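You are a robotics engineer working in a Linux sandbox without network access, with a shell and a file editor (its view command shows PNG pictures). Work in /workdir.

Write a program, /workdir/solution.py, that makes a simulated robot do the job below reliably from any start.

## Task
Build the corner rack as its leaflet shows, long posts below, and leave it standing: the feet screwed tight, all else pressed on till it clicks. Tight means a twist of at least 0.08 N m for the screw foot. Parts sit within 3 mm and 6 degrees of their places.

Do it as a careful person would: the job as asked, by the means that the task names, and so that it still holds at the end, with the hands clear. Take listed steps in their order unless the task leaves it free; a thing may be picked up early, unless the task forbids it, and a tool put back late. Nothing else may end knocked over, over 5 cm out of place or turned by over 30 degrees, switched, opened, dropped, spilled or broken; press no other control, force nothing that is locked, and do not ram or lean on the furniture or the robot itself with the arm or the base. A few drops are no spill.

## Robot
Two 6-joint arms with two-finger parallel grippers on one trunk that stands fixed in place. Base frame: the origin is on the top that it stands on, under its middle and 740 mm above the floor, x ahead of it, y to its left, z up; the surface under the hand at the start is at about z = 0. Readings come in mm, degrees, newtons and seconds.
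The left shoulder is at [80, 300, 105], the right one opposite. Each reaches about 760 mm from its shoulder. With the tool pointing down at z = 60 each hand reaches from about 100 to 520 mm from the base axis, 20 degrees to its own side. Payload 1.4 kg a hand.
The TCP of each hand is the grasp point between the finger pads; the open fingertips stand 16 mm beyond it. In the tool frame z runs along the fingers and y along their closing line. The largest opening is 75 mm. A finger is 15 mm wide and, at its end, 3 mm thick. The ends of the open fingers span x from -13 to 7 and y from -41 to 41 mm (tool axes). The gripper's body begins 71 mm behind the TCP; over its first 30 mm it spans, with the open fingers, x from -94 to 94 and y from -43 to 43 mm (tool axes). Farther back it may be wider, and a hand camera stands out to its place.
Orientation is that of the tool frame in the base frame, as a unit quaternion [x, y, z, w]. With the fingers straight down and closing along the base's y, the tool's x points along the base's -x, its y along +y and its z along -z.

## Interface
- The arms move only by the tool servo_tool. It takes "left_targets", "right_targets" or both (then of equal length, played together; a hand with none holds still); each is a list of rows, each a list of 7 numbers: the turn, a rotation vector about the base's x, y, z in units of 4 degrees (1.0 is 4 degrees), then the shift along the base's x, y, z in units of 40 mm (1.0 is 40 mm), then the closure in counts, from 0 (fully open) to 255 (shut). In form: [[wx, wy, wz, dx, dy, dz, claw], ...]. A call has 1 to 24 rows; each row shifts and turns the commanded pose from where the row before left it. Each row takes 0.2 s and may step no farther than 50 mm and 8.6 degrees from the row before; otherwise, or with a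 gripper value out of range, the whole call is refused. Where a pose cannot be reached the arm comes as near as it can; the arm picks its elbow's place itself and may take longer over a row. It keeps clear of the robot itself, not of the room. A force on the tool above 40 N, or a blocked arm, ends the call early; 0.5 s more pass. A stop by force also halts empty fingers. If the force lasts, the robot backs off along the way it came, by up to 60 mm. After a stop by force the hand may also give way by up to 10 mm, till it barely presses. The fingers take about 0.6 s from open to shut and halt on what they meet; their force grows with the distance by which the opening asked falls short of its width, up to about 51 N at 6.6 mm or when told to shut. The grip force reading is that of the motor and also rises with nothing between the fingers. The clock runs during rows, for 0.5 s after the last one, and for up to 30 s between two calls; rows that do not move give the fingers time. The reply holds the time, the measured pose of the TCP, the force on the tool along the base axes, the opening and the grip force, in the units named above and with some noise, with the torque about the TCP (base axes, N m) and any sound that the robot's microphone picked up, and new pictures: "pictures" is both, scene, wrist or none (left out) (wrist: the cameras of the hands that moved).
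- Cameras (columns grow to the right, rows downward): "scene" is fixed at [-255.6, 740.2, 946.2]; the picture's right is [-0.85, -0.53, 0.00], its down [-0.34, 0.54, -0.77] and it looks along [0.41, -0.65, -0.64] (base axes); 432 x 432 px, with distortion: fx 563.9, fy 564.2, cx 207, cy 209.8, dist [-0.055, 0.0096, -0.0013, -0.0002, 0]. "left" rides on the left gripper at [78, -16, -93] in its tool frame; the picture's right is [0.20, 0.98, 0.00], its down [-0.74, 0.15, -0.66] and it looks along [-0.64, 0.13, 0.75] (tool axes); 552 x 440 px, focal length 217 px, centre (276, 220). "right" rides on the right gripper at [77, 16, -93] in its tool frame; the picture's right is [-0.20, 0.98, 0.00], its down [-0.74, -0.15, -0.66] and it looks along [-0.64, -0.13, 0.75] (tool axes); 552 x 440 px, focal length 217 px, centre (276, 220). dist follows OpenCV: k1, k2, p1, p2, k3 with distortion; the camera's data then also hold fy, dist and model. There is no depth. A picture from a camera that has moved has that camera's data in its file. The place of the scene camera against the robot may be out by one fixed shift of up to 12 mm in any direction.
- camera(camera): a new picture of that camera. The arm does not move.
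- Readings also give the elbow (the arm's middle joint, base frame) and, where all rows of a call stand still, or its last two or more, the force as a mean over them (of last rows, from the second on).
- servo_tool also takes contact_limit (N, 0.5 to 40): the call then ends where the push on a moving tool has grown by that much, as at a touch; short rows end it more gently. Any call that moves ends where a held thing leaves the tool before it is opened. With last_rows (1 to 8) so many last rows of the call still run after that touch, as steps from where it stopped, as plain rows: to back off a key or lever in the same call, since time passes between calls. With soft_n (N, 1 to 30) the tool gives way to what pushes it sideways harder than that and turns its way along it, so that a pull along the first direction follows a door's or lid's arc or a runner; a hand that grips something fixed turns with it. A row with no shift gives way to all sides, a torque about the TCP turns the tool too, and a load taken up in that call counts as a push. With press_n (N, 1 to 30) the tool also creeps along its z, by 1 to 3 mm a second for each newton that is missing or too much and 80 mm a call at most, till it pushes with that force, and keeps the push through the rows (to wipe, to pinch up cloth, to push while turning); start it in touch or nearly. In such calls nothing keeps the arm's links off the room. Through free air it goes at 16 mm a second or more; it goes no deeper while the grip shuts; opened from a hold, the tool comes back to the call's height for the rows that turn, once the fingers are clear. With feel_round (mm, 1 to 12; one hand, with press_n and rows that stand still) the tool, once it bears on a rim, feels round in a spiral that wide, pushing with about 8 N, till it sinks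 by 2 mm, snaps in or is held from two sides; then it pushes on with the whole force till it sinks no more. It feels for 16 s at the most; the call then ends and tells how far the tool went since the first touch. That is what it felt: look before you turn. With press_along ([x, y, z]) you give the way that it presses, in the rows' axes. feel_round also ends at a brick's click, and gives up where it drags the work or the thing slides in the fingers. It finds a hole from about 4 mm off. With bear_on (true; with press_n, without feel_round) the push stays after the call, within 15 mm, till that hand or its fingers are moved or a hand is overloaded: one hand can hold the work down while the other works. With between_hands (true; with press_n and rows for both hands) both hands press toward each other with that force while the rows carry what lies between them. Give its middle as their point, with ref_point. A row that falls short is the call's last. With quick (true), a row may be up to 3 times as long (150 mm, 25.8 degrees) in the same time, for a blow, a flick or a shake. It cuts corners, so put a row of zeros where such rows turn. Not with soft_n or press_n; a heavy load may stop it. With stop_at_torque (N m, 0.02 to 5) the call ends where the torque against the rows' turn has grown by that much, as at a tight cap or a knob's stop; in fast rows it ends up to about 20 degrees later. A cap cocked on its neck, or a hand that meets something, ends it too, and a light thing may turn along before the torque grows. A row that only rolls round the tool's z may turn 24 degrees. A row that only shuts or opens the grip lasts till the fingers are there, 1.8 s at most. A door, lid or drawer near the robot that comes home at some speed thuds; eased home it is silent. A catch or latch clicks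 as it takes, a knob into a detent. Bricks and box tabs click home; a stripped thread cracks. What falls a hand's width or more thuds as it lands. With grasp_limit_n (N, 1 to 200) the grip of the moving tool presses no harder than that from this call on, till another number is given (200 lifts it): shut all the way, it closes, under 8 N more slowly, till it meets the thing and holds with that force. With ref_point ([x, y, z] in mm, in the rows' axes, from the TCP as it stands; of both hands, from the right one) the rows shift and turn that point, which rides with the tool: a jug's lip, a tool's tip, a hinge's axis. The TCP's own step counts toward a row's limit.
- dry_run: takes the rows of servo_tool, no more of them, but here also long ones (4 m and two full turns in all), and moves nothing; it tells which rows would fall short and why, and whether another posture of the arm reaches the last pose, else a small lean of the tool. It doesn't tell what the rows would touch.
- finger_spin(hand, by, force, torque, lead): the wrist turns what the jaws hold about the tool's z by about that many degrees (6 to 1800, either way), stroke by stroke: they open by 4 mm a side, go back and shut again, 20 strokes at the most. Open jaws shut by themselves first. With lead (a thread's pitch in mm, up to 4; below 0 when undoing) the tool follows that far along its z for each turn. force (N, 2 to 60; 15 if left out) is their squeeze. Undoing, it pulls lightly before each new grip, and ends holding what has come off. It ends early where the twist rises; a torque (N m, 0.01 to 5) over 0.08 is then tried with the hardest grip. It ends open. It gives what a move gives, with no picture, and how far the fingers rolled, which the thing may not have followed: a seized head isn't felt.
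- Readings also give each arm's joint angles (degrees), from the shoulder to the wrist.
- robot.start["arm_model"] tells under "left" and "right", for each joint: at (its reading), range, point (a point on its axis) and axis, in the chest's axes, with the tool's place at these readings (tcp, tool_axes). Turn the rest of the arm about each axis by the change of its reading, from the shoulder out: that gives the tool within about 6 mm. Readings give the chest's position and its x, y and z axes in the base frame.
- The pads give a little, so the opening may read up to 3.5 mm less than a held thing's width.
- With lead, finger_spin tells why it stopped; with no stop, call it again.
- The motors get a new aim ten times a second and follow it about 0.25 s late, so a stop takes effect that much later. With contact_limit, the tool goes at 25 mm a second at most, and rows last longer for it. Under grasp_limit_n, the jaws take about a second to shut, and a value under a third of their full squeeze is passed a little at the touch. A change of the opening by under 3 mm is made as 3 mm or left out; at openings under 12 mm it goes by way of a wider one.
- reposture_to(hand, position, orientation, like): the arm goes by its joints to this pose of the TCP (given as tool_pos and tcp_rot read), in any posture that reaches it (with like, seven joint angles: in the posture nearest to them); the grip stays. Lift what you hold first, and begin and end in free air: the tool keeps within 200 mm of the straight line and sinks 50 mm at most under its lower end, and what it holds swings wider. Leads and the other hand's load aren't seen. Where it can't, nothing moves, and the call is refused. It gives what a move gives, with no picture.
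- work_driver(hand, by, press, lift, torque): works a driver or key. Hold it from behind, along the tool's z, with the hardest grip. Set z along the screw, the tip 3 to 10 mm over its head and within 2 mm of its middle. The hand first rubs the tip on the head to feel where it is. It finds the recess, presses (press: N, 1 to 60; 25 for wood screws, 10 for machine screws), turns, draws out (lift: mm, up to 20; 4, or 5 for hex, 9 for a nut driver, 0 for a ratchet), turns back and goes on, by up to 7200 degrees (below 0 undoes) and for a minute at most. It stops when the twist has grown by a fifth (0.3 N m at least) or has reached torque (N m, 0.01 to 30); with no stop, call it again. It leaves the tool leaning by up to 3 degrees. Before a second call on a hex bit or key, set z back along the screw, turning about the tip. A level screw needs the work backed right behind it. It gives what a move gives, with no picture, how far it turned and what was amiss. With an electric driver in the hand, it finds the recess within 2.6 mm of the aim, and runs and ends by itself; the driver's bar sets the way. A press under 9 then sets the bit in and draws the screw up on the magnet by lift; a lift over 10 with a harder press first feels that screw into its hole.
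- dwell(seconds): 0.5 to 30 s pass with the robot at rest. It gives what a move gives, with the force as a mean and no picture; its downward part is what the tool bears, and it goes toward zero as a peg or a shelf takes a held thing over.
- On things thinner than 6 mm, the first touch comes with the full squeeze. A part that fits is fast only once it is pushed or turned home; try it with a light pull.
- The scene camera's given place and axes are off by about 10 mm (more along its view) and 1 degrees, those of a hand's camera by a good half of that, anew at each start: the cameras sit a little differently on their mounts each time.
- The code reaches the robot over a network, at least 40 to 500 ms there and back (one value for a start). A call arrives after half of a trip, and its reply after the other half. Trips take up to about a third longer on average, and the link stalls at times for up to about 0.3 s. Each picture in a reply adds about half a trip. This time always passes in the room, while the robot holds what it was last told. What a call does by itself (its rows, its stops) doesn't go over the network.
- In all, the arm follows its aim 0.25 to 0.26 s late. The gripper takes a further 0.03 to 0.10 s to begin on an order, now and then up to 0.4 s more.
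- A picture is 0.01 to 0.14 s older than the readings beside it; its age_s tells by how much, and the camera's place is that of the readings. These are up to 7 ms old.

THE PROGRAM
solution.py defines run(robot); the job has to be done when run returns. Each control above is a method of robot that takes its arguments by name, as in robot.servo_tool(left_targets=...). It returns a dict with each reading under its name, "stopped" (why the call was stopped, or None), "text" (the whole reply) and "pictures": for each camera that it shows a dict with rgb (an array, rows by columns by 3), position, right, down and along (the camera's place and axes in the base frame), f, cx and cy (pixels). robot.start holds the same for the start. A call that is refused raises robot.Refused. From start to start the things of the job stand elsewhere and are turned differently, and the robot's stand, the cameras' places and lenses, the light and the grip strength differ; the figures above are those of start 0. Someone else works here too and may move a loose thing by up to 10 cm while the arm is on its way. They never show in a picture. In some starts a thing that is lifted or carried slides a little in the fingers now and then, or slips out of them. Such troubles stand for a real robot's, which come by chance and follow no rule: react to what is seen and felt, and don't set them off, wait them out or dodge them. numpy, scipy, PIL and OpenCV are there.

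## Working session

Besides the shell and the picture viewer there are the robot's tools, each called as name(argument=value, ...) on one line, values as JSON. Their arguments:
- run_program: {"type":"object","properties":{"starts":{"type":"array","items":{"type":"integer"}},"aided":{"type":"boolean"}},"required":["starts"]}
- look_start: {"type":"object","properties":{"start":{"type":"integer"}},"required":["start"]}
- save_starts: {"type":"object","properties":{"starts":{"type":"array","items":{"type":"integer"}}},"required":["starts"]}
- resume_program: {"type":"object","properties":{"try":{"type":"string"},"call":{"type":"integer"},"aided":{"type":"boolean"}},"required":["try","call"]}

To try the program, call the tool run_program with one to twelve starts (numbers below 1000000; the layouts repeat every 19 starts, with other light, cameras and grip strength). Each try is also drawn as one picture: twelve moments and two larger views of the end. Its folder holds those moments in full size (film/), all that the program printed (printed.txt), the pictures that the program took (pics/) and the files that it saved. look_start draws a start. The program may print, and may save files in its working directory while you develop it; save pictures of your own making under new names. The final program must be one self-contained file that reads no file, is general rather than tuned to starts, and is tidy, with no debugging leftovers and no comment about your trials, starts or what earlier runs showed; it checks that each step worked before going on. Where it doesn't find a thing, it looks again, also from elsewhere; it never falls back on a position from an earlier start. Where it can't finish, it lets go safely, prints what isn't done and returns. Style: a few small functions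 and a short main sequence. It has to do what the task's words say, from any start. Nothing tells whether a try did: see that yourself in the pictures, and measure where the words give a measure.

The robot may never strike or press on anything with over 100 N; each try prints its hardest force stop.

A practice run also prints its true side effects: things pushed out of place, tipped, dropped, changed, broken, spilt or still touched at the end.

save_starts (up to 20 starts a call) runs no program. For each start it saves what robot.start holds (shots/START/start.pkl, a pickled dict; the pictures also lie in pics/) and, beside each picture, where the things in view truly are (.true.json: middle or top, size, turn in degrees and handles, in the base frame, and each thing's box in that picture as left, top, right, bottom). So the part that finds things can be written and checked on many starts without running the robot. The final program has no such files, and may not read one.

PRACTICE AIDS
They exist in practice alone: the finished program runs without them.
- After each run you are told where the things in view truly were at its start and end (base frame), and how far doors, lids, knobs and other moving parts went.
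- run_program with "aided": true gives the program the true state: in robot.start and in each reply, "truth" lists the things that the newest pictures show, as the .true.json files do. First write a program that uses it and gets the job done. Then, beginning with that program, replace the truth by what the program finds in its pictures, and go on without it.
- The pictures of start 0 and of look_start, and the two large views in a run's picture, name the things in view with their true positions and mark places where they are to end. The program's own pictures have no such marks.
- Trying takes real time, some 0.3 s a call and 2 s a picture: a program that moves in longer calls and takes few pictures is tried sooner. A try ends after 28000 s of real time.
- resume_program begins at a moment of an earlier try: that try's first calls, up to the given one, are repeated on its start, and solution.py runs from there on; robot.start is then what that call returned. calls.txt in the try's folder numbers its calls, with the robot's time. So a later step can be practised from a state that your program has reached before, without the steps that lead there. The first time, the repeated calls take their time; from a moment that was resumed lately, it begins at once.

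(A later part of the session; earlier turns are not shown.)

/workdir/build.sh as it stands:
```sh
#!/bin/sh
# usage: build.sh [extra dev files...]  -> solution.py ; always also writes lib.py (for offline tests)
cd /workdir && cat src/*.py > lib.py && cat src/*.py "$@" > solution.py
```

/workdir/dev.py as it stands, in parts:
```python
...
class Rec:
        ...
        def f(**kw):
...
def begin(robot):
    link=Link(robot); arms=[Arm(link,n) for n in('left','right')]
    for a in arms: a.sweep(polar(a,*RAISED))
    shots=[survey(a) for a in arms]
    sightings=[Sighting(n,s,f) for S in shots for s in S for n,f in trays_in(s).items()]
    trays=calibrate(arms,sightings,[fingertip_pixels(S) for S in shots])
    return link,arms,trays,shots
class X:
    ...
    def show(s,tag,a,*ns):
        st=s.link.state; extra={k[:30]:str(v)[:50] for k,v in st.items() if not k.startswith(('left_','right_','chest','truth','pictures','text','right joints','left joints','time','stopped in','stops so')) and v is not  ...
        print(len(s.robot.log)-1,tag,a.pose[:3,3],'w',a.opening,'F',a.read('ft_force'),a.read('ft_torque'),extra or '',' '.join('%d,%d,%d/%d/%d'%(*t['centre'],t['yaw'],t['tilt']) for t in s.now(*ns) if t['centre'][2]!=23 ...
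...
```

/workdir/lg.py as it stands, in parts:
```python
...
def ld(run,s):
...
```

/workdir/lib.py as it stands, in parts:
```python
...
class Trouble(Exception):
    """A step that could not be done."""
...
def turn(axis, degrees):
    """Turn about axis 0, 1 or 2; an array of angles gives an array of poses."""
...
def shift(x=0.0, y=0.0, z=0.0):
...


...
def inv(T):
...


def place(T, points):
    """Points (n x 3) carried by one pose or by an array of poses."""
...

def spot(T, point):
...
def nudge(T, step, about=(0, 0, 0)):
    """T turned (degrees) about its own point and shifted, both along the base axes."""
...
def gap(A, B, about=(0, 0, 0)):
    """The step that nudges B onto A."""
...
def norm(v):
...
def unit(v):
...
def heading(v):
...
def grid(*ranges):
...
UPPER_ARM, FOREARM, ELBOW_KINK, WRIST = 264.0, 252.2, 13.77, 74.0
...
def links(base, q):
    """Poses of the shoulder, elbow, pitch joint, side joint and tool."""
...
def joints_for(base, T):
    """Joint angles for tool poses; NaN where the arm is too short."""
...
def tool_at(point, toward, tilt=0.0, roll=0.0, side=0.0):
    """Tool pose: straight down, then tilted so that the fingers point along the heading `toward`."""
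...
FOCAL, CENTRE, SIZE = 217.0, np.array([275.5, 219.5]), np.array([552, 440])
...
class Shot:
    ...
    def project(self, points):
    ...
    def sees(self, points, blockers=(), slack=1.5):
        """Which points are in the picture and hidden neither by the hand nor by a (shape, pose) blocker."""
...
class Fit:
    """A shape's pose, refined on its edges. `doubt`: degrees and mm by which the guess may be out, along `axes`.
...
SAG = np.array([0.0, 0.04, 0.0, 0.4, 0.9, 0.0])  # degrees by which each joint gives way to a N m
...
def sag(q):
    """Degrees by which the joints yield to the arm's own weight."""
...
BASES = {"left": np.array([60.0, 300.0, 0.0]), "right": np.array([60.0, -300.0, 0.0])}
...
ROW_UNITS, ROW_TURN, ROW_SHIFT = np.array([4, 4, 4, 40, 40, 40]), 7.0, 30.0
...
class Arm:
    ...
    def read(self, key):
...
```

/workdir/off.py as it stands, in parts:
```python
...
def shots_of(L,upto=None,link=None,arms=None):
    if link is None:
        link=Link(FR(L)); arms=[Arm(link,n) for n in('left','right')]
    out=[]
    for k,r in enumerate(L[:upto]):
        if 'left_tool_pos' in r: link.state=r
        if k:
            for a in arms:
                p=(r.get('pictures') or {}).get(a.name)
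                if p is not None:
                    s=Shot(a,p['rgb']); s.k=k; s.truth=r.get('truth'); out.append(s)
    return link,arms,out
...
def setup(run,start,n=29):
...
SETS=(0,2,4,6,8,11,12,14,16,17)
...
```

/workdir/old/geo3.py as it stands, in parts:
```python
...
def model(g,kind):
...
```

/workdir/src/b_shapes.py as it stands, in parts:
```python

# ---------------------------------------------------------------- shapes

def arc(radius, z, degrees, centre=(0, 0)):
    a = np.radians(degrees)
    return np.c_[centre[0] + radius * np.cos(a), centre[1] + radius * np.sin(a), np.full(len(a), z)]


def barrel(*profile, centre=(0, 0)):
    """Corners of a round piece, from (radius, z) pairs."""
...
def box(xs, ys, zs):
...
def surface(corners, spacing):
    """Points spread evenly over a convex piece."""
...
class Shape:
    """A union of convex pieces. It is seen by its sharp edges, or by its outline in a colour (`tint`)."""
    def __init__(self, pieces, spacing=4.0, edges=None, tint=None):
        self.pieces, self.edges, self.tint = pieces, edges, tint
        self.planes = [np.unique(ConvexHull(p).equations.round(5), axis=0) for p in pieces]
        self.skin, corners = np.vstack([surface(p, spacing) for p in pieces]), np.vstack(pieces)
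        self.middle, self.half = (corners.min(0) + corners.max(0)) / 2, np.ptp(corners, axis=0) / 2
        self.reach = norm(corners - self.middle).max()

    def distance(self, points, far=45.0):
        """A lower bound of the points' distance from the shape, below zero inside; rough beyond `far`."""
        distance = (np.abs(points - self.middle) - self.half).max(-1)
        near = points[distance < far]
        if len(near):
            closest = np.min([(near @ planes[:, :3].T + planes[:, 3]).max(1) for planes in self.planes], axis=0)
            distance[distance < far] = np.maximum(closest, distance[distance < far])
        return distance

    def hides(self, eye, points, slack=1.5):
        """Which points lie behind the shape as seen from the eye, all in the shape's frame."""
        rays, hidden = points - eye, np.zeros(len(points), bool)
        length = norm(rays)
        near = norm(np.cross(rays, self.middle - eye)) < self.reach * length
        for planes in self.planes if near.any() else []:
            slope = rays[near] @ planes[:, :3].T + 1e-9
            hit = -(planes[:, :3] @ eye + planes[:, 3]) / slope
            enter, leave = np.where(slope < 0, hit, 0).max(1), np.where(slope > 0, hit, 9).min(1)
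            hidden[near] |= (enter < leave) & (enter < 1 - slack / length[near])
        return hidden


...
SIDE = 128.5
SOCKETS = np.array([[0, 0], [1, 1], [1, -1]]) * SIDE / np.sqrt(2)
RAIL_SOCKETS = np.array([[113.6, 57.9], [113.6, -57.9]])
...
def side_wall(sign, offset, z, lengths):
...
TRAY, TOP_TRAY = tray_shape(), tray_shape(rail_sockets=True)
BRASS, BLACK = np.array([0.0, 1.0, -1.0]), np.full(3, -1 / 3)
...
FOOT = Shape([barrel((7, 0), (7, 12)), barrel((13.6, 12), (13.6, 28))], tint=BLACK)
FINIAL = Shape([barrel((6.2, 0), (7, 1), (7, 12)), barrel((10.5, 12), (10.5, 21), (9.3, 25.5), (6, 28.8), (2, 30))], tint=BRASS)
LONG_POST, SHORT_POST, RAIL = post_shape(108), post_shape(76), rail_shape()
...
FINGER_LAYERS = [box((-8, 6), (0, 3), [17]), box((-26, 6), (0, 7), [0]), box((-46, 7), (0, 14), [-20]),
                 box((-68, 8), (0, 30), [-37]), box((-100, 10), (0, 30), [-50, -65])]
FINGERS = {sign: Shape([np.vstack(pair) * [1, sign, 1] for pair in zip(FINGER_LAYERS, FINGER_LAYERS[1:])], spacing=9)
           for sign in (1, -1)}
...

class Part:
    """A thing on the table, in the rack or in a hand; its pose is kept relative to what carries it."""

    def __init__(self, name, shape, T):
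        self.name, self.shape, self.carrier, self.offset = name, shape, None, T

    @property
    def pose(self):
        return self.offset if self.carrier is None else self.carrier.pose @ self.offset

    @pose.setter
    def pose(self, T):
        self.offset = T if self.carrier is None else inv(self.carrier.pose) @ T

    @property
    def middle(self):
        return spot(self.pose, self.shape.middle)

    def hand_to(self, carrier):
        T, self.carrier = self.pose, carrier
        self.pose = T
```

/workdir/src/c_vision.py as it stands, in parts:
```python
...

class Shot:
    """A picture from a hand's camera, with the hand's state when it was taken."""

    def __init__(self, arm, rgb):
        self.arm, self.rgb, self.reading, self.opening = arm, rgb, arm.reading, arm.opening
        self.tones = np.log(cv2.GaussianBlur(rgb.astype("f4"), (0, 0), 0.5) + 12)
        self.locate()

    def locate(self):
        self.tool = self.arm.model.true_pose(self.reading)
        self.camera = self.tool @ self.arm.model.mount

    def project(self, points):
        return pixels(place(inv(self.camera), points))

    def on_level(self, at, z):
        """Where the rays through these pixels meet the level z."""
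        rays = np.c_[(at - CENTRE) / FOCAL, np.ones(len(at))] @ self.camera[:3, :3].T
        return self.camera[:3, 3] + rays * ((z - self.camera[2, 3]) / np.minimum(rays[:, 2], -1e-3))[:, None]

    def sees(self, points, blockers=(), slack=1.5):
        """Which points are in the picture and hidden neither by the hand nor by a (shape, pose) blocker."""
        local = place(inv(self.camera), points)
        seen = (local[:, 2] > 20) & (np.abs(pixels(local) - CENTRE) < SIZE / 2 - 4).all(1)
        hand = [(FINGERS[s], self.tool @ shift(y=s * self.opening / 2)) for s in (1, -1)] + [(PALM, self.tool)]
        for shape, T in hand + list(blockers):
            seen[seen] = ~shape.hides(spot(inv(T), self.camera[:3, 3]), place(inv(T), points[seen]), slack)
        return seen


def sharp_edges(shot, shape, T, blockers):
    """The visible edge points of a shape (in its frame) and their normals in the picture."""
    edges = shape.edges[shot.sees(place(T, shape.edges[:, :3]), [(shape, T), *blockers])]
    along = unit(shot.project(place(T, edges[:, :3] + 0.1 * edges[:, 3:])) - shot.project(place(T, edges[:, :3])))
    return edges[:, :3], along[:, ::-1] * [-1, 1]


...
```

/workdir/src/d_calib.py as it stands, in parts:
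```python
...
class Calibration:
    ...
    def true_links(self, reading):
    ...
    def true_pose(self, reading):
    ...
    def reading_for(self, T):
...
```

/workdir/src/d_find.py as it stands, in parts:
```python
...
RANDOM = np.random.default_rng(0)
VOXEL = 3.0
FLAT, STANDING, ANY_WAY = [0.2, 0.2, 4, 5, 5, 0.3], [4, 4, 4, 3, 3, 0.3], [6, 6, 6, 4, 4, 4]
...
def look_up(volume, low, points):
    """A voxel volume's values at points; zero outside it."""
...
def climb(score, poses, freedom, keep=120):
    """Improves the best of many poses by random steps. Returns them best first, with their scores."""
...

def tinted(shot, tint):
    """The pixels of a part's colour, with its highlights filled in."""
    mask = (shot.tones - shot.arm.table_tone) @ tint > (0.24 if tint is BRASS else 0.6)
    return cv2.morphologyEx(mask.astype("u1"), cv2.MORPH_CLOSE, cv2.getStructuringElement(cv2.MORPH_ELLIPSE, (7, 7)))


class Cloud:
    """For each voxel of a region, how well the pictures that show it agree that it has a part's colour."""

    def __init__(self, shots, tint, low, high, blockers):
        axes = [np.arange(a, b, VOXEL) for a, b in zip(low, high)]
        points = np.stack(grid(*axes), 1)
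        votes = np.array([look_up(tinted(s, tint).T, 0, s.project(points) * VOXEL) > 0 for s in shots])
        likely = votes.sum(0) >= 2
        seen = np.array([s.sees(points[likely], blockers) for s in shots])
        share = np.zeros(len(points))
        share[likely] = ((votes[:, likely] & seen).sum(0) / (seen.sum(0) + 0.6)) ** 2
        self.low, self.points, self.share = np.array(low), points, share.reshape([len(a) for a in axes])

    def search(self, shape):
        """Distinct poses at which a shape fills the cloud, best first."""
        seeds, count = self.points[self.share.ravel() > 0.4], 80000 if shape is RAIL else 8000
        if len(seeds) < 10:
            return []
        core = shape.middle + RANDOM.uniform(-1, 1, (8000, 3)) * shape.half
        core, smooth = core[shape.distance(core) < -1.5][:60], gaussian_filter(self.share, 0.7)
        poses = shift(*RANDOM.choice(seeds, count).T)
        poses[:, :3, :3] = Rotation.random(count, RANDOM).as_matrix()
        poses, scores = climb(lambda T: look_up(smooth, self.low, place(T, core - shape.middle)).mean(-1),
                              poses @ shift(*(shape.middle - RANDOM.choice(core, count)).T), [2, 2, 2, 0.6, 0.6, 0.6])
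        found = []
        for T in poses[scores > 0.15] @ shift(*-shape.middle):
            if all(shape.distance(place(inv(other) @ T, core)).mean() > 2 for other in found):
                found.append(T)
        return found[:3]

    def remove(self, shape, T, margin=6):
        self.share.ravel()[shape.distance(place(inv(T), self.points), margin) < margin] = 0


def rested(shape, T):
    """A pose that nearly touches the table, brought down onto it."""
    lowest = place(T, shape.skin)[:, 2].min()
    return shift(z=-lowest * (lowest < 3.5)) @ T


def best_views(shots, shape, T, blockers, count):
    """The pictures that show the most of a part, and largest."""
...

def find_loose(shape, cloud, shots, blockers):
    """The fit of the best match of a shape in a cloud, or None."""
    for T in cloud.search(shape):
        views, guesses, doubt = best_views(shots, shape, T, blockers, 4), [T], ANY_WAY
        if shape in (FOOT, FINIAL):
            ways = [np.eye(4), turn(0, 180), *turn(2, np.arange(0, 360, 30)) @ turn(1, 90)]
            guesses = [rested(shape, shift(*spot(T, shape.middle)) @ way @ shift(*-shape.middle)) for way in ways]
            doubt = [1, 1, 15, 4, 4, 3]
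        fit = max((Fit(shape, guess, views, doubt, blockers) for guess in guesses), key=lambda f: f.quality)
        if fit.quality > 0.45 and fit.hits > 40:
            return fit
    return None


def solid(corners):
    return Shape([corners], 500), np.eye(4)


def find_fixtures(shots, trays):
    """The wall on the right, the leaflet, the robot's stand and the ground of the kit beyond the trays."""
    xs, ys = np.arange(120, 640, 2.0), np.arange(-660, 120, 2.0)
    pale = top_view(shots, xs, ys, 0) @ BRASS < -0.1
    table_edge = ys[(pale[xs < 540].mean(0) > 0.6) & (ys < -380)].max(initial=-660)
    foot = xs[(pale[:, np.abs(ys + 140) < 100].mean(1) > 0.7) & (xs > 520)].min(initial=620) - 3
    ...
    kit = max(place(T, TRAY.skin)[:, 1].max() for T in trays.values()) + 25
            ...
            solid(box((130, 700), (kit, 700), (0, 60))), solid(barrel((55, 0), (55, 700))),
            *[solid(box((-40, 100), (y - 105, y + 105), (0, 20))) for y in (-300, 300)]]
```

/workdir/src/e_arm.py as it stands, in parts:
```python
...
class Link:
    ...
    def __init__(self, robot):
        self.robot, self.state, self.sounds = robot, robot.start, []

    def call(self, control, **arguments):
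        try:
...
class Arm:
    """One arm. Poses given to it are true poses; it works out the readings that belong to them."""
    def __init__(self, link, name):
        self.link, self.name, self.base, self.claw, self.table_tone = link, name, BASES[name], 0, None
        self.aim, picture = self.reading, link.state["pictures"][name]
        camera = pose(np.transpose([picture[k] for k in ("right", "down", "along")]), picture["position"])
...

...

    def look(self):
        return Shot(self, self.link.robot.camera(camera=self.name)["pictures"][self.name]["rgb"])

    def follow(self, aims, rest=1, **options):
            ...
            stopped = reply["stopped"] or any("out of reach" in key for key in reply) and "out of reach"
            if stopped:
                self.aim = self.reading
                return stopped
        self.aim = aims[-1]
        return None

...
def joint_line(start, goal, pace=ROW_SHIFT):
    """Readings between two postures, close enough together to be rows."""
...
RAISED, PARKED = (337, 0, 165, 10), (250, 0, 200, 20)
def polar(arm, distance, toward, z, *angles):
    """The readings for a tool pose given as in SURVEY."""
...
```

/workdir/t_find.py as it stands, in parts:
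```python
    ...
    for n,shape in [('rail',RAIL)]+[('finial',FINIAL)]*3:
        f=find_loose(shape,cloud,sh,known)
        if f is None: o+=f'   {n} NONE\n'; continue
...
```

```bash
cd /workdir && python3 - <<'E'
p='src/d_find.py'; s=open(p).read()
a=s.index('def tinted'); b=s.index('def rested')
s=s[:a]+'''def tinted(shot, tint):
    """The pixels of a part's colour, with its highlights filled in."""
    mask = (shot.tones - shot.arm.table_tone) @ tint > (0.22 if tint is BRASS else 0.6)
    return cv2.erode(cv2.dilate(mask.astype("u1"), np.ones((7, 7))), np.ones((5, 5)))


def silhouette(shot, shape, T):
    """The pixels that a shape covers, and a few more around."""
    mask = np.zeros(SIZE[::-1], "u1")
    for piece in shape.pieces:
        cv2.fillConvexPoly(mask, cv2.convexHull(np.clip(shot.project(place(T, piece)), -3000, 3000).astype("i4")), 1)
    return cv2.dilate(mask, np.ones((11, 11)))


def on_mask(shot, mask, points):
    return look_up(mask.T, 0, shot.project(points) * VOXEL) > 0


class Cloud:
    """The voxels of a region that have a colour in the pictures that show them, known things left out."""

    def __init__(self, shots, tint, low, high, known):
        axes = [np.arange(a, b, VOXEL) for a, b in zip(low, high)]
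        points, self.shots, self.low, self.size = np.stack(grid(*axes), 1), shots, np.array(low), list(map(len, axes))
        votes = np.array([on_mask(s, tinted(s, tint), points) for s in shots])
        self.likely = votes.sum(0) >= 2
        self.points, self.votes = points[self.likely], votes[:, self.likely]
        self.seen = np.array([s.sees(self.points, known) for s in shots])
        for shape, T in known:
            if shape.tint is tint:
                self.remove(shape, T)

    def remove(self, shape, T):
        self.seen &= ~np.array([on_mask(s, silhouette(s, shape, T), self.points) for s in self.shots])

    def search(self, shape):
        """Distinct poses at which a shape fills the cloud, best first."""
        share = np.clip(2 * (self.votes & self.seen).sum(0) / (self.seen.sum(0) + 1.0) - 0.7, 0, 1)
        if (share > 0.3).sum() < 10:
            return []
        volume, count = np.zeros(self.size), 40000
        volume.ravel()[self.likely] = share
        core = shape.middle + RANDOM.uniform(-1, 1, (8000, 3)) * shape.half
        core, volume = core[shape.distance(core) < -1.5][:60], gaussian_filter(volume, 0.7)
        yaw, tilt = RANDOM.uniform(0, 360, (2, count))
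        poses = shift(*RANDOM.choice(self.points[share > 0.3], count).T) @ turn(2, yaw) @ turn(1, tilt)
        poses, scores = climb(lambda T: look_up(volume, self.low, place(T, core - shape.middle)).mean(-1),
                              poses @ shift(*(shape.middle - RANDOM.choice(core, count)).T), [2, 2, 2, 0.6, 0.6, 0.6])
        found = []
        for T in poses[scores > 0.15] @ shift(*-shape.middle):
            if all(shape.distance(place(inv(other) @ T, core)).mean() > 1 for other in found):
                found.append(T)
        return found[:4]


'''+s[b:]
open(p,'w').write(s)
E
./build.sh dev.py x2.py; sed -i '/for s_,T in known\[4:\]: cloud.remove/d' t_find.py
python3 - <<'E'
s=open('/workdir/t_find.py').read()
s=s.replace("        f=find_loose(shape,cloud,sh,known)","        o+=str([round(float(Fit(shape,T,best_views(sh,shape,T,known,4),ANY_WAY,known).quality),2) for T in cloud.search(shape)]) if n=='rail' else ''\n        f=find_loose(shape,cloud,sh,known)")
open('/workdir/t_find.py','w').write(s)
E
export OMP_NUM_THREADS=1; (python3 t_find.py 0 2 4 6 8 >v/a.txt 2>&1 &  python3 t_find.py 11 12 14 16 17 > v/b.txt 2>&1; wait); cat v/a.txt v/b.txt | grep -v "finial.*q0.[6-9]\|cloud\|wall"
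```

```text
[0.69, 0.66, 0.59, 0.73]   rail [451.0, -480.0, 4.0] e[ 0.2 -1.4 -0.2] q0.69 h258 tilt 70(71) yaw 270
   20s
[0.58, 0.57, 0.48, 0.36]   rail [515.0, -363.0, 15.0] e[1.  0.9 0.3] q0.58 h264 tilt 44(43) yaw 269
   22s
[0.59, 0.58, 0.56, 0.3]   rail [493.0, -101.0, 4.0] e[-1.3  1.9  0.6] q0.51 h353 tilt 71(72) yaw 270
   20s
[0.55, 0.55, 0.24, 0.2]   rail [511.0, -377.0, 4.0] e[ 0.1 -1.   2.8] q0.53 h196 tilt 87(72) yaw 270
   18s
[0.75, 0.74, 0.38, 0.74]   rail [460.0, -293.0, 30.0] e[ 0.8  0.2 -1.8] q0.74 h393 tilt 3(4) yaw 276
   20s
[0.82, 0.82, 0.39, 0.37]   rail [204.0, -137.0, 4.0] e[-0.8 -0.4  0.9] q0.82 h703 tilt 72(72) yaw 270
   22s
[0.64, 0.43, 0.43, 0.09]   rail [274.0, -110.0, 4.0] e[ 0.   1.2 -0.7] q0.65 h522 tilt 71(72) yaw 270
   20s
[0.66, 0.18, 0.14, 0.61]   rail [404.0, -420.0, 30.0] e[ 0.6 -1.6  3.7] q0.55 h232 tilt 14(4) yaw 259
   finial [469.0, -184.0, 11.0] e[-0.4  0.4 -1.5] q0.59 h138 tilt 90(90) yaw 181
   19s
[0.61, 0.61, 0.48, 0.5]   rail [422.0, -392.0, 16.0] e[-0.2 -0.2 -0.1] q0.60 h292 tilt 107(107) yaw 272
   20s
[0.65, 0.65, 0.65, 0.36]   rail [436.0, -402.0, 30.0] e[-0.2  0.8  0.3] q0.65 h299 tilt 3(4) yaw 287
   17s
```

```bash
cd /workdir
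cat > t.py <<'E'
from off import *
np.set_printoptions(precision=2)
def P(r,n): return pose(Rotation.from_quat(r[n+'_tcp_rot']).as_matrix(),r[n+'_tool_pos'])
for st in SETS[:6]:
  L=ld(9,st)
  for n in('right','left'):
    C=P(L[0],n); rows=[]; q0=joints_for(BASES[n],C)
    for r in L[1:]:
        if n+'_targets' in r['kw']:
            for row in r['kw'][n+'_targets']: C=nudge(C,np.array(row[:6])*ROW_UNITS)
            a=joints_for(BASES[n],C); q=joints_for(BASES[n],P(r,n)); rows.append((a-q,a-q0,sag(q)/np.where(SAG>0,SAG,1),gap(C,P(r,n)))); q0=a
    e,d,g,c=map(np.array,zip(*rows)); out=[]
    for j in range(6):
        m=np.abs(d[:,j])>3
        if m.sum()<4: out.append('-'); continue
        A=np.c_[np.sign(d[m,j]),np.ones(m.sum())]; w=np.linalg.lstsq(A,e[m,j],rcond=None)[0]; out.append('%.2f%+.2f(%.2f)'%(*w,np.std(e[m,j]-A@w)))
    print(st,n,' '.join(out),'max mm',np.abs(c[:,3:]).max(0))
E
python3 t.py
```

```text
0 right 0.29-0.01(0.22) 0.28-0.05(0.26) 0.24-0.07(0.35) 0.39-0.04(0.22) - 0.29-0.04(0.11) max mm [4.11 3.2  3.7 ]
0 left 0.12+0.06(0.12) 0.29-0.09(0.23) 0.20+0.14(0.30) 0.17-0.07(0.19) - 0.25+0.09(0.13) max mm [2.41 2.55 2.  ]
2 right 0.01+0.06(0.17) 0.38+0.09(0.22) 0.30-0.03(0.40) 0.22+0.09(0.22) - 0.15-0.09(0.22) max mm [3.63 2.52 3.8 ]
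2 left 0.17-0.06(0.28) 0.23+0.01(0.27) 0.16+0.04(0.50) 0.49-0.04(0.44) - 0.15-0.05(0.12) max mm [4.22 2.16 2.9 ]
4 right 0.16-0.04(0.22) 0.38-0.07(0.16) 0.16+0.12(0.40) 0.21-0.24(0.36) - 0.16-0.02(0.12) max mm [2.74 2.01 2.4 ]
4 left 0.20+0.07(0.11) 0.42+0.08(0.28) 0.51-0.12(0.45) 0.03+0.02(0.14) - 0.16+0.15(0.18) max mm [4.01 2.6  1.  ]
6 right 0.11-0.11(0.13) 0.27-0.04(0.27) 0.24-0.07(0.41) 0.24+0.13(0.13) - 0.32-0.20(0.14) max mm [3.43 2.11 2.7 ]
6 left 0.19+0.08(0.16) 0.51+0.26(0.23) 0.67-0.54(0.25) -0.03+0.03(0.37) - 0.25+0.21(0.19) max mm [3.31 3.7  1.4 ]
8 right 0.14-0.03(0.15) 0.27+0.05(0.16) 0.21-0.04(0.20) 0.27+0.05(0.11) - 0.28-0.24(0.05) max mm [3.07 2.5  2.5 ]
8 left 0.17+0.04(0.11) 0.26+0.00(0.15) 0.13-0.02(0.23) 0.14-0.15(0.08) - 0.12+0.13(0.12) max mm [2.55 1.3  3.9 ]
11 right 0.20-0.15(0.25) 0.18-0.01(0.35) 0.31-0.14(0.39) 0.35-0.06(0.22) - 0.36-0.14(0.15) max mm [5.87 3.4  3.3 ]
11 left 0.11-0.06(0.09) 0.34+0.11(0.32) 0.30-0.32(0.76) 0.36+0.34(0.50) - 0.19-0.12(0.14) max mm [3.55 2.7  5.2 ]
```

```bash
cd /workdir && cat > t.py <<'E'
from lg import *
import collections
seen=set()
for run in range(10,19):
    try: L=ld(run,0)
    except Exception as e: continue
    for k,r in enumerate(L):
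        if r.get('stopped'):
            extra=[l for l in r['text'].split('\n') if not l.startswith(('left_','right_','chest','time','left joints','right joints'))]
            key=(r['stopped'][:25],tuple(x for x in r['kw'] if 'targets' in x))
            if key not in seen: seen.add(key); print(run,k,key[1],repr(r['stopped']),'||',extra)
keys=collections.Counter(k[:60] for run in range(10,19) for r in (ld(run,0) if __import__('os').path.exists(f'runs/{run:03d}_start0/log.pkl') else []) for k in r if not k.startswith(('left_','right_')))
print(keys)
E
python3 t.py
```

```text
11 88 ('right_targets',) "stopped in row 6 (right hand): the force on the tool changed by as much as was asked; the commanded pose now lies on the row's line, as far along as the tool got" || ["stopped in row 6 (right hand): the force on the tool changed by as much as was asked; the commanded pose now lies on the row's line, as far along as the tool got"]
11 91 () 'the twist at the wrist rose to the torque asked for' || ['fingers rolled: 26.0', 'strokes: 2', 'stopped: the twist at the wrist rose to the torque asked for']
11 103 () 'the arm has no room for the strokes' || ['fingers rolled: 3.0', 'strokes: 3', 'stopped: the arm has no room for the strokes']
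11 128 ('right_targets',) "stopped in row 2 (right hand): the force on the tool changed by as much as was asked; the commanded pose now lies on the row's line, as far along as the tool got" || ["stopped in row 2 (right hand): the force on the tool changed by as much as was asked; the commanded pose now lies on the row's line, as far along as the tool got"]
12 234 ('right_targets',) 'stopped in row 1 (left hand): the force on the tool passed its limit at 40 N (the readings are from after the stop) (hand on the other arm); the commanded pose is now the measured one' || ['stops so far: 1, the hardest at 40 N', 'stopped in row 1 (left hand): the force on the tool passed its limit at 40 N (the readings are from after the stop) (hand on the other arm); the commanded pose is now the measured one']
13 34 ('right_targets',) 'stopped in row 4 (right hand): the force on the tool passed its limit at 41 N (the readings are from after the stop); the commanded pose is now the measured one' || ['stops so far: 1, the hardest at 41 N', 'stopped in row 4 (right hand): the force on the tool passed its limit at 41 N (the readings are from after the stop); the commanded pose is now the measured one']
13 54 ('right_targets',) 'stopped in row 3 (right hand): the force on the tool passed its limit at 53 N (the readings are from after the stop); the commanded pose is now the measured one' || ['stops so far: 2, the hardest at 53 N', 'stopped in row 3 (right hand): the force on the tool passed its limit at 53 N (the readings are from after the stop); the commanded pose is now the measured one']
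15 265 ('right_targets',) 'stopped in row 24 (right hand): the held thing left the tool; the commanded pose is now the measured one' || ['stopped in row 24 (right hand): the held thing left the tool; the commanded pose is now the measured one']
16 96 ('right_targets',) 'stopped in row 2 (left hand): the force on the tool passed its limit at 40 N (the readings are from after the stop); the commanded pose is now the measured one' || ['stops so far: 1, the hardest at 40 N', 'stopped in row 2 (left hand): the force on the tool passed its limit at 40 N (the readings are from after the stop); the commanded pose is now the measured one']
16 206 ('right_targets',) 'stopped in row 16 (right hand): the held thing left the tool; the commanded pose is now the measured one' || ['stops so far: 1, the hardest at 40 N', 'stopped in row 16 (right hand): the held thing left the tool; the commanded pose is now the measured one']
17 82 ('left_targets',) 'stopped in row 16 (left hand): the arm was blocked (hand on something outside); the commanded pose is now the measured one' || ['stops so far: 1', 'stopped in row 16 (left hand): the arm was blocked (hand on something outside); the commanded pose is now the measured one']
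Counter({'stopped': 1518, 'text': 1518, 'truth': 1518, 'pictures': 1518, 'call': 1518, 'kw': 1518, 'time': 1204, 'chest position': 1204, 'chest axes': 1204, "right joints allow a turn about the tool's z of": 1079, 'stops so far': 344, 'taken': 312, "left joints allow a turn about the tool's z of": 110, 'arm_model': 9, 'fingers rolled': 6, 'strokes': 6, 'right hand out of reach, approached as far as the arm can': 5, 'stopped in row 3 (right hand)': 2, 'stopped in row 24 (right hand)': 2, 'stopped in row 6 (right hand)': 1, 'stopped in row 2 (right hand)': 1, 'the right tool went since the first touch': 1, 'the right forearm leant on something, up to 15 N': 1, 'the right forearm leant on something, up to 9 N': 1, 'stopped in row 1 (left hand)': 1, 'stopped in row 4 (right hand)': 1, 'every row is in reach': 1, 'right hand would fall short': 1, 'stopped in row 2 (left hand)': 1, 'stopped in row 16 (right hand)': 1, 'stopped in row 16 (left hand)': 1})
```

```bash
cd /workdir && git init -q 2>/dev/null; printf 'runs\nshots\ncache\nv\npics\nstart0\nold\n__pycache__\n*.pkl\n' > .gitignore; mv src/d_calib.py src/e_calib.py; mv src/e_arm.py src/f_arm.py; python3 - <<'E'
p='src/b_shapes.py'; s=open(p).read()
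s=s.replace('''        self.skin, corners = np.vstack([surface(p, spacing) for p in pieces]), np.vstack(pieces)
''','''        spacings = np.broadcast_to(spacing, len(pieces))
        skins, corners = [surface(*pair) for pair in zip(pieces, spacings)], np.vstack(pieces)
        self.skin, self.pads = np.vstack(skins), np.repeat(np.maximum(spacings - 4, 0) / 2, list(map(len, skins)))
''')
a=s.index("    def distance(self"); b=s.index("    def hides")
s=s[:a]+'''    def distance(self, points, far=FAR):
        """A lower bound of the points' distance from the shape, below zero inside; rough beyond `far`."""
        distance = np.maximum.reduce([np.abs(points[..., k] - self.middle[k]) - self.half[k] for k in range(3)])
        near = distance < far
        if near.any():
            closest = np.minimum.reduce([(p[:, :3] @ points[near].T + p[:, 3:]).max(0) for p in self.planes])
            distance[near] = np.maximum(closest, distance[near])
        return distance

'''+s[b:]
s=s.replace("def arc(radius, z, degrees","FAR = 25.0\n\n\ndef arc(radius, z, degrees",1)
s=s.replace("# ---------------------------------------------------------------- shapes\n\nFAR","# ---------------------------------------------------------------- shapes\n\nFAR")
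a=s.index("FINGERS = {sign"); b=s.index("class Part")
s=s[:a]+'''FINGERS = {sign: Shape([np.vstack(pair) * [1, sign, 1] for pair in zip(FINGER_LAYERS, FINGER_LAYERS[1:])], [4, 7, 10, 14, 16])
           for sign in (1, -1)}
PALM = Shape([box((-95, 14), (-46, 46), (-85, -62))], 16)
FINGERTIP, OPEN = np.array([4.8, 39.7, 17.2]), 75.0
CAMERAS = {name: Shape([box((68, 102), (y - 16, y + 16), (-124, -90)), box((-16, 75), (y - 14, y + 14), (-130, -100))], 16)
           for name, y in (("left", -16), ("right", 16))}
GRIP_MOTOR = Shape([barrel((30, -180), (30, -85), centre=(-44, 0))[::2]], 20)
SIDE_MOTOR = Shape([box((-84, 32), (-32, 32), (-34, 32))], 24)
LINKS = [Shape([barrel((r, -25), (r, length + 20))[::2]], 28) for r, length in ((42, UPPER_ARM), (36, FOREARM), (34, 30))]


'''+s[b:]
s=s.replace('''    def hand_to(self, carrier):''','''    def rides_on(self, carrier):
        return self is carrier or self.carrier is carrier or isinstance(self.carrier, Part) and self.carrier.rides_on(carrier)

    def hand_to(self, carrier):''')
open(p,'w').write(s)

p='src/c_vision.py'; s=open(p).read()
a=s.index("class Shot"); b=s.index("    def project")
s=s[:a]+'''class View:
    """What a hand's camera sees at given joint readings."""

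    def __init__(self, arm, reading):
        self.arm, self.reading, self.opening = arm, reading, arm.opening
        self.locate()

    def locate(self):
        self.tool = self.arm.model.true_pose(self.reading)
        self.camera = self.tool @ self.arm.model.mount

'''+s[b:]
s=s.replace('''def sharp_edges''','''class Shot(View):
    """A picture from a hand's camera."""

    def __init__(self, arm, rgb):
        super().__init__(arm, arm.reading)
        self.rgb, self.tones = rgb, np.log(cv2.GaussianBlur(rgb.astype("f4"), (0, 0), 0.5) + 12)


def sharp_edges''',1)
open(p,'w').write(s)

p='src/d_find.py'; s=open(p).read()
a=s.index("def find_loose"); b=s.index("def solid")
s=s[:a]+'''def find_loose(shape, cloud, blockers):
    """The fit of the best match of a shape in a cloud, or None."""
    fits = []
    for T in cloud.search(shape):
        views, guesses, doubt = best_views(cloud.shots, shape, T, blockers, 4), [T], ANY_WAY
        if shape in (FOOT, FINIAL):
            ways = [np.eye(4), turn(0, 180), *turn(2, np.arange(0, 360, 30)) @ turn(1, 90)]
            guesses = [rested(shape, shift(*spot(T, shape.middle)) @ way @ shift(*-shape.middle)) for way in ways]
            doubt = [1, 1, 15, 4, 4, 3]
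        fit = max((Fit(shape, guess, views, doubt, blockers, (4, 3, 2, 1.5)) for guess in guesses), key=lambda f: f.quality)
        fits.append(Fit(shape, fit.pose, views, doubt, blockers))
        if fits[-1].quality > 0.62:
            break
    return max((f for f in fits if f.quality > 0.42 and f.hits > 40), key=lambda f: f.quality, default=None)


'''+s[b:]
s=s.replace('''            *[solid(box((-40, 100), (y - 105, y + 105), (0, 20))) for y in (-300, 300)]]''','''            solid(box((-300, 900), (-900, 900), (-100, 0))),
            *[solid(box((-40, 100), (y - 105, y + 105), (0, 20))) for y in (-300, 300)],
            *[solid(barrel((55, 0), (55, 150), centre=(60, y))) for y in (-300, 300)]]''')
s=s.replace("The wall on the right, the leaflet, the robot's stand and the ground of the kit beyond the trays.","The wall on the right, the leaflet, the ground of the kit beyond the trays, the table and the robot's stand.")
open(p,'w').write(s)

p='src/f_arm.py'; s=open(p).read()
s=s.replace('''        self.robot, self.state, self.sounds = robot, robot.start, []
''','''        self.robot, self.state, self.sounds = robot, robot.start, []
        self.arms = [Arm(self, name) for name in BASES]
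''')
s=s.replace('''        self.aim, picture = self.reading''','''        self.aim, picture = self.reading''')
s=s.replace('''    def look(self):''','''    @property
    def other(self):
        return next(arm for arm in self.link.arms if arm is not self)

    def body(self, readings, opening):
        """The arm's shapes and their poses, from the upper arm to the fingers."""
        *frames, side, tool = self.model.true_links(readings)
        hand = [(SIDE_MOTOR, side), (GRIP_MOTOR, tool), (CAMERAS[self.name], tool), (PALM, tool)]
        return [*zip(LINKS, frames), *hand, *[(FINGERS[s], tool @ shift(y=s * opening / 2)) for s in (1, -1)]]

    def look(self):''')
s=s.replace('''            if stopped:
                self.aim = self.reading
                return stopped''','''            if stopped:
                for arm in self.link.arms:
                    arm.aim = arm.reading if arm is self or arm.name in stopped else arm.aim
                return stopped''')
open(p,'w').write(s)
E
cat > src/g_plan.py <<'E'


# ---------------------------------------------------------------- planning

MARGIN, BACK = 16.0, 36.0  # the clearance kept on the way, and the length of a straight approach
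SPINS = turn(2, np.arange(0, 360, 15))


class Scene:
    """The parts of the job and the fixed things around them."""

    def __init__(self):
        self.parts, self.fixtures = [], []

    def add(self, name, shape, T, carrier=None):
        self.parts.append(Part(name, shape, T))
        self.parts[-1].hand_to(carrier)
        return self.parts[-1]

    def named(self, name):
        return [part for part in self.parts if part.name == name]

    def things(self, *left_out):
        """Shapes and poses of the parts, without those that ride on the given parts or arms."""
        return [(p.shape, p.pose) for p in self.parts if not any(map(p.rides_on, left_out))]

    def riding(self, carrier, poses):
        """Shapes and poses of what rides on a part or an arm, were that at the given poses."""
        return [(p.shape, poses @ inv(carrier.pose) @ p.pose) for p in self.parts if p.rides_on(carrier)]

    def obstacles(self, arm, *left_out):
        other = arm.other
        return self.things(arm, *left_out) + self.fixtures + other.body(other.reading, other.opening)

    def blockers(self, arm, *left_out):
        """What may hide things from an arm's camera."""
        other = arm.other
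        return self.things(*left_out) + other.body(other.reading, other.opening)

    def free(self, arm, readings):
        """The clearance of an arm and its load at each of some readings."""
        moving = arm.body(readings, arm.opening)[1:] + self.riding(arm, arm.model.true_pose(readings))
        return clearances(moving, self.obstacles(arm)).min(0)


def clearances(moving, obstacles):
    """For each obstacle and each pose of the moving shapes, the distance between them, up to FAR."""
    result = np.full((len(obstacles), *moving[0][1].shape[:-2]), FAR)
    for shape, poses in moving:
        centres, points = spot(poses, shape.middle), None
        for row, (obstacle, T) in zip(result, obstacles):
            back = inv(T)
            near = obstacle.distance(place(back, centres), -np.inf) < shape.reach + FAR
            if near.any():
                points = place(poses, shape.skin) if points is None else points
                row[near] = np.minimum(row[near], (obstacle.distance(place(back, points[near])) - shape.pads).min(-1))
    return result


def route(scene, arm, goal):
    """Postures to pass through, the goal included, that keep the arm and its load clear of everything."""
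    ends = np.array([arm.aim, goal])
    end_points, end_free = arm.model.true_pose(ends)[:, :3, 3], scene.free(arm, ends)

    def passable(a, b):
        line = joint_line(a, b, 10)
        away = norm(arm.model.true_pose(line)[:, None, :3, 3] - end_points)
        needed = np.minimum((end_free - 2 + 0.15 * away).min(1), MARGIN)
        return all((scene.free(arm, line[k::3]) >= needed[k::3]).all() for k in range(min(3, len(line))))

    def length(a, b):
        return norm((a - b) * [1, 1, 0.8, 0.5, 0.5, 0.3])

    if passable(*ends):
        return [goal]
    for spread in (1.0, 2.0, 3.0):
        vias = ends[0] + np.clip(RANDOM.uniform(-0.4, 1.4, (150, 1)), 0, 1) * (goal - ends[0])
        vias += spread * (RANDOM.normal(size=(150, 6)) * [6, 8, 8, 10, 8, 10] + [0, -10, 0, -3, 0, 0])
        vias = vias[arm.model.room(vias) > 3]
        vias = vias[scene.free(arm, vias) > MARGIN]
        firsts, lasts = [], []
        for via in vias[np.argsort(length(vias, ends[0]) + length(vias, goal))][:40]:
            first, last = passable(ends[0], via), passable(via, goal)
            if first and last:
                return [via, goal]
            firsts, lasts = firsts + [via] * first, lasts + [via] * last
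        for a, b in sorted(itertools.product(firsts, lasts), key=lambda pair: length(*pair))[:15]:
            if passable(a, b):
                return [a, b, goal]
    raise Trouble(f"the {arm.name} arm finds no free way")


def grasps_for(shape):
    """Ways to hold a part: tool poses in its frame, the costs of their style, and the width between the pads."""
    if shape in (TRAY, TOP_TRAY):
        holds = [(side_wall(s, 7.75, 15, [along])[0], 45 * s, abs(along - 75) / 60) for s in (1, -1) for along in (50, 75, 95)]
        holds += [(arc(SIDE + 8.2, 15, [a])[0], a + 90, abs(a) / 40) for a in ((-12, 0, 12) if shape is TOP_TRAY else (-24, -12, 0, 12, 24))]
        ways = [(tool_at(p, along + flip, tilt) @ shift(z=-8), cost + abs(tilt) / 80)
                for p, along, cost in holds for flip in (0, 180) for tilt in (-25, -12, 0, 12, 24, 36)]
        width = 2.5
    elif shape is RAIL:
        x, bend = RAIL_SOCKETS[0, 0], norm(RAIL_SOCKETS[0])
        ways = [(shift(-x) @ turn(2, a) @ shift(bend, 0, 44.2) @ turn(1, side) @ tool_at((0, 0, 0), 90 + flip, tilt) @ shift(z=-14),
                 abs(a) / 25 + abs(side) / 90 + abs(tilt) / 60)
                for a in (-12, 0, 12) for side in range(-105, 106, 15) for flip in (0, 180) for tilt in (-15, 0, 15, 30)]
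        width = 6.4
    else:
        height, depths, width = {FOOT: (22, [12], 27.2), FINIAL: (18, [11], 21.0)}.get(shape, (2 * shape.half[2] - 14, [4, 12], 14.0))
        ways = [(tool_at((0, 0, height), 0, tilt) @ shift(z=-depth), abs(tilt) / 70 + depth / 40)
                for tilt in (-100, -90, -80, -70, -60, -52, -25, -12, 0, 10, 20, 28, 36, 44, 64, 72, 80, 90, 100) for depth in depths]
    return *map(np.array, zip(*ways)), width


def equals(shape):
    """The turns that leave a part as it is."""
    if shape in (LONG_POST, SHORT_POST):
        return np.vstack([SPINS, SPINS @ shift(z=2 * shape.half[2]) @ turn(0, 180)])
    return SPINS if shape in (FOOT, FINIAL) else np.eye(4)[None]


def station_costs(arm, tools, opening, obstacles, rise):
    """How awkward it is to bring the hand to each pose along its fingers and to rise from it; inf if impossible."""
    path = np.stack([tools, tools @ shift(z=-BACK / 2), tools @ shift(z=-BACK), shift(z=rise) @ tools])
    readings = arm.model.reading_for(path)
    room = arm.model.room(readings).min(0)
    costs = np.where((room > 2.5) & (np.ptp(readings, axis=0).max(-1) < 40), 4 / np.maximum(room, 1), np.inf)
    for share, stage in zip((1, 0.3, 0.3, 0.3), readings):
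        possible = np.isfinite(costs)
        if possible.any():
            clear = clearances(arm.body(stage[possible], opening)[1:], obstacles)
            costs[possible] += share * np.where(clear > 0.2, 6 / (np.abs(clear) + 2) - 6 / (FAR + 2), np.inf).sum(0)
    return costs


class Options:
    """For each way of holding a part, the cheapest of some equal poses to pick it from or to put it at."""

    def __init__(self, arm, shape, poses, obstacles, wanted=True):
        grasps, _, width = grasps_for(shape)
        wanted = np.broadcast_to(wanted, len(grasps))
        costs = np.full((len(poses), len(grasps)), np.inf)
        tools = (poses[:, None] @ grasps[wanted]).reshape(-1, 4, 4)
        costs[:, wanted] = station_costs(arm, tools, width + SPARE, obstacles, RISE).reshape(len(poses), -1)
        self.costs, self.poses = costs.min(0), poses[costs.argmin(0)]


SPARE, RISE = 14.0, 26.0  # how much wider than a part the fingers open, and how far it is lifted straight up


def choose_views(scene, arm, points, count, left_out=(), apart_from=()):
    """Readings from which an arm's camera sees the points well, each from another direction."""
    centre, number = points.mean(0), 600
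    toward = heading(centre - arm.base) + RANDOM.uniform(-45, 45, number)
    tools = tool_at((0, 0, 0), toward, RANDOM.uniform(-10, 55, number), RANDOM.uniform(-110, 110, number))
    distance = RANDOM.uniform(170, 250, (number, 1)) + norm(points - centre).max() / 2
    tools[:, :3, 3] = centre - (tools @ arm.model.mount @ shift(*(distance * unit(np.array([0, -0.55, 1]))).T))[:, :3, 3]
    readings = arm.model.reading_for(tools)
    readings = readings[arm.model.room(readings) > 5][:120]
    views = [View(arm, q) for q in readings[scene.free(arm, readings) > FAR - 1][:50]] if len(readings) else []
    if not views:
        return []
    blockers, rays = scene.blockers(arm, *left_out), np.array([v.camera[:3, 3] - centre for v in views])
    worth = np.array([v.sees(points, blockers).mean() for v in views]) * unit(rays)[:, 2].clip(0.3, 0.7) ** 0.5 / norm(rays)
    chosen, taken = [], [unit(p - centre) for p in apart_from]
    for _ in range(count):
        novelty = np.min([norm(np.cross(unit(rays), ray)) for ray in taken], axis=0) if taken else 1
        best = np.argmax(worth * (novelty + 0.1))
        chosen, taken = chosen + [views[best].reading], taken + [unit(rays[best])]
    return chosen
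E
./build.sh; cat >> off.py <<'E'
def offline_scene(st,run=9):
    L,arms,S,shots,trays=setup(run,st); sc=Scene(); sc.fixtures=find_fixtures(S[0]+S[1],trays); link=arms[0].link
    link.state=dict(link.state)
    for a in arms: put(a,polar(a,*PARKED))
    return sc,arms,trays,S,L
def put(a,q):
    T=links(a.base,q)[-1]; a.link.state[a.name+'_tool_pos']=T[:3,3]; a.link.state[a.name+'_tcp_rot']=Rotation.from_matrix(T[:3,:3]).as_quat(); a.aim=q
E
sed -i "s/link=Link(FR(L)); arms=\[Arm(link,n) for n in('left','right')\]/link=Link(FR(L)); arms=link.arms/" off.py
sed -i "s/link=Link(robot); arms=\[Arm(link,n) for n in('left','right')\]/link=Link(robot); arms=link.arms/" dev.py
cat > t.py <<'E'
from off import *
import sys
sc,(Lf,R),trays,S,L=offline_scene(0); sc.fixtures=[f for k,f in enumerate(sc.fixtures) if k!=2]
def best(arm,shape,goal,obs,mask=None):
    G,style,w=grasps_for(shape); m=True if mask is None else mask(G)
    o=Options(arm,shape,goal@(SPINS if shape not in(TRAY,TOP_TRAY,RAIL) else np.eye(4)[None]),obs,m); return (o.costs+style).min()
for x,y in eval(sys.argv[1]):
  for yaw in range(0,360,45):
    t0=time.time(); K=shift(x,y,16)@turn(2,yaw)@shift(-64); out=[]; built=[(TRAY,K)]; oR,oL=sc.obstacles(R),sc.obstacles(Lf)
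    order=sorted(SOCKETS,key=lambda c:-norm(spot(K,[*c,0])-R.base))
    out.append(best(Lf,TRAY,K,oL))
    for shape,z,tz,tray in((LONG_POST,18,114,TRAY),(SHORT_POST,132,196,TOP_TRAY)):
        c=[]
        for s in order: T=K@shift(*s,z); c.append(best(R,shape,T,oR+built,lambda G:(G[:,2,2]<-.7))); built.append((shape,T))
        out+=[max(c),best(Lf,tray,K@shift(z=tz),oL+built)]; built.append((tray,K@shift(z=tz)))
    c=[];d=[]
    for s in order:
        T=K@shift(*s,214); c.append(best(R,FINIAL,T,oR+built,lambda G:(G[:,2,2]>-.65)&(G[:,2,0]>0))); d.append(best(R,FINIAL,T,oR+built,lambda G:(G[:,2,2]>-.65)&(G[:,2,0]<0))); built.append((FINIAL,T))
    out+=[max(c),max(d)]; T=K@shift(113.6,0,214)
    out+=[best(R,RAIL,T,oR+built,m) for m in(lambda G:G[:,2,2]<-.8,lambda G:G[:,0,2]>.8,lambda G:G[:,0,2]<-.9)]
    print(x,y,yaw,np.array(out),'%.0fs'%(time.time()-t0),flush=True)
E
echo "grey long pink short white finTop finUnder railTop railIn railOut"; export OMP_NUM_THREADS=1; (python3 t.py "[(300,-60),(280,-130)]" >v/a.txt 2>&1 &  python3 t.py "[(370,-60),(360,-130)]" > v/b.txt 2>&1; wait); cat v/a.txt v/b.txt
```

```text
grey long pink short white finTop finUnder railTop railIn railOut
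Traceback (most recent call last):
  File "/workdir/t.py", line 1, in <module>
    from off import *
  File "/workdir/off.py", line 3, in <module>
    from lib import *
  File "/workdir/lib.py", line 289, in <module>
    FINGERS = {sign: Shape([np.vstack(pair) * [1, sign, 1] for pair in zip(FINGER_LAYERS, FINGER_LAYERS[1:])], [4, 7, 10, 14, 16])
                     ~~~~~^^^^^^^^^^^^^^^^^^^^^^^^^^^^^^^^^^^^^^^^^^^^^^^^^^^^^^^^^^^^^^^^^^^^^^^^^^^^^^^^^^^^^^^^^^^^^^^^^^^^^^^^
  File "/workdir/lib.py", line 189, in __init__
    spacings = np.broadcast_to(spacing, len(pieces))
ValueError: operands could not be broadcast together with remapped shapes [original->remapped]: (5,)  and requested shape (4,)
Traceback (most recent call last):
  File "/workdir/t.py", line 1, in <module>
    from off import *
  File "/workdir/off.py", line 3, in <module>
    from lib import *
  File "/workdir/lib.py", line 289, in <module>
    FINGERS = {sign: Shape([np.vstack(pair) * [1, sign, 1] for pair in zip(FINGER_LAYERS, FINGER_LAYERS[1:])], [4, 7, 10, 14, 16])
                     ~~~~~^^^^^^^^^^^^^^^^^^^^^^^^^^^^^^^^^^^^^^^^^^^^^^^^^^^^^^^^^^^^^^^^^^^^^^^^^^^^^^^^^^^^^^^^^^^^^^^^^^^^^^^^
  File "/workdir/lib.py", line 189, in __init__
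    spacings = np.broadcast_to(spacing, len(pieces))
ValueError: operands could not be broadcast together with remapped shapes [original->remapped]: (5,)  and requested shape (4,)
```

```bash
cd /workdir && sed -i 's/\[4, 7, 10, 14, 16\]/[4, 7, 10, 15]/' src/b_shapes.py && ./build.sh && echo "grey long pink short white finTop finUnder railTop railIn railOut"; export OMP_NUM_THREADS=1; (python3 t.py "[(300,-60),(280,-130)]" >v/a.txt 2>&1 &  python3 t.py "[(370,-60),(360,-130)]" > v/b.txt 2>&1; wait); cat v/a.txt v/b.txt | tail -40
```

```text
grey long pink short white finTop finUnder railTop railIn railOut
300 -60 0 [0.2 0.6 0.6 0.8 1.2 inf 2.  1.6 1.  inf] 1s
300 -60 45 [0.3 0.6 0.5 0.8 0.7 inf 2.7 1.9 1.  inf] 1s
300 -60 90 [0.3 0.6 0.5 0.8 0.7 inf 2.  1.6 1.  inf] 1s
300 -60 135 [0.2 0.6 0.6 0.8 inf inf 2.7 inf inf inf] 1s
300 -60 180 [0.3 0.6 0.5 0.8 0.7 inf 2.1 2.5 inf inf] 1s
300 -60 225 [0.3 0.6 0.6 0.8 0.8 inf inf 2.2 inf 1. ] 1s
300 -60 270 [0.2 0.6 0.6 0.8 0.7 inf 2.1 2.4 inf 1.5] 1s
300 -60 315 [0.4 0.6 0.6 0.8 0.8 inf 2.8 inf inf inf] 1s
280 -130 0 [0.3 0.6 0.7 0.8 inf inf 2.1 1.1 1.  inf] 1s
280 -130 45 [0.4 0.6 0.6 0.9 0.8 inf 3.  1.4 1.  inf] 1s
280 -130 90 [0.4 0.6 0.7 0.8 2.3 inf 2.1 1.9 1.2 inf] 1s
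280 -130 135 [0.3 0.6 0.6 1.  inf inf 3.1 inf inf inf] 1s
280 -130 180 [0.4 0.6 0.6 0.9 0.7 inf 2.1 inf inf inf] 1s
280 -130 225 [0.4 0.6 0.8 0.8 inf inf 2.9 inf inf 2. ] 1s
280 -130 270 [0.4 0.6 0.6 0.9 1.4 inf 2.7 inf inf inf] 1s
280 -130 315 [0.5 0.6 0.6 0.9 1.5 inf 3.8 2.4 inf inf] 1s
370 -60 0 [0.3 0.6 0.6 0.8 inf inf 2.  1.4 1.  inf] 1s
370 -60 45 [0.4 0.6 0.6 0.8 0.9 inf 2.4 1.8 1.  inf] 1s
370 -60 90 [0.4 0.7 0.6 0.8 0.8 inf 2.  inf 1.1 inf] 1s
370 -60 135 [0.3 0.6 0.8 0.8 inf inf 2.7 inf inf inf] 1s
370 -60 180 [0.4 0.6 0.5 0.8 0.7 inf 2.  1.5 inf 1.8] 1s
370 -60 225 [0.4 0.6 0.6 0.8 1.  inf 2.2 1.5 inf 1. ] 1s
370 -60 270 [0.3 0.7 0.6 0.8 1.4 inf 2.1 1.9 inf 1.5] 1s
370 -60 315 [0.4 0.7 0.6 0.8 inf inf 2.3 inf 2.5 inf] 1s
360 -130 0 [0.6 0.6 1.2 0.8 inf inf 2.1 1.  1.  inf] 1s
360 -130 45 [0.4 0.6 0.6 0.8 inf inf 2.3 1.2 1.  inf] 1s
360 -130 90 [0.5 0.6 0.6 0.8 inf inf 2.  2.4 1.2 inf] 1s
360 -130 135 [0.5 0.6 1.3 0.8 inf inf 2.7 inf inf inf] 1s
360 -130 180 [0.4 0.6 0.6 0.8 1.3 inf 2.1 1.4 inf 1.4] 1s
360 -130 225 [0.5 0.6 0.9 0.8 inf inf 2.1 1.6 inf 1.1] 1s
360 -130 270 [0.5 0.6 0.6 0.8 inf inf 2.1 2.1 inf 3.5] 1s
360 -130 315 [0.5 0.6 0.7 0.8 inf inf 2.2 2.1 1.4 inf] 1s
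```

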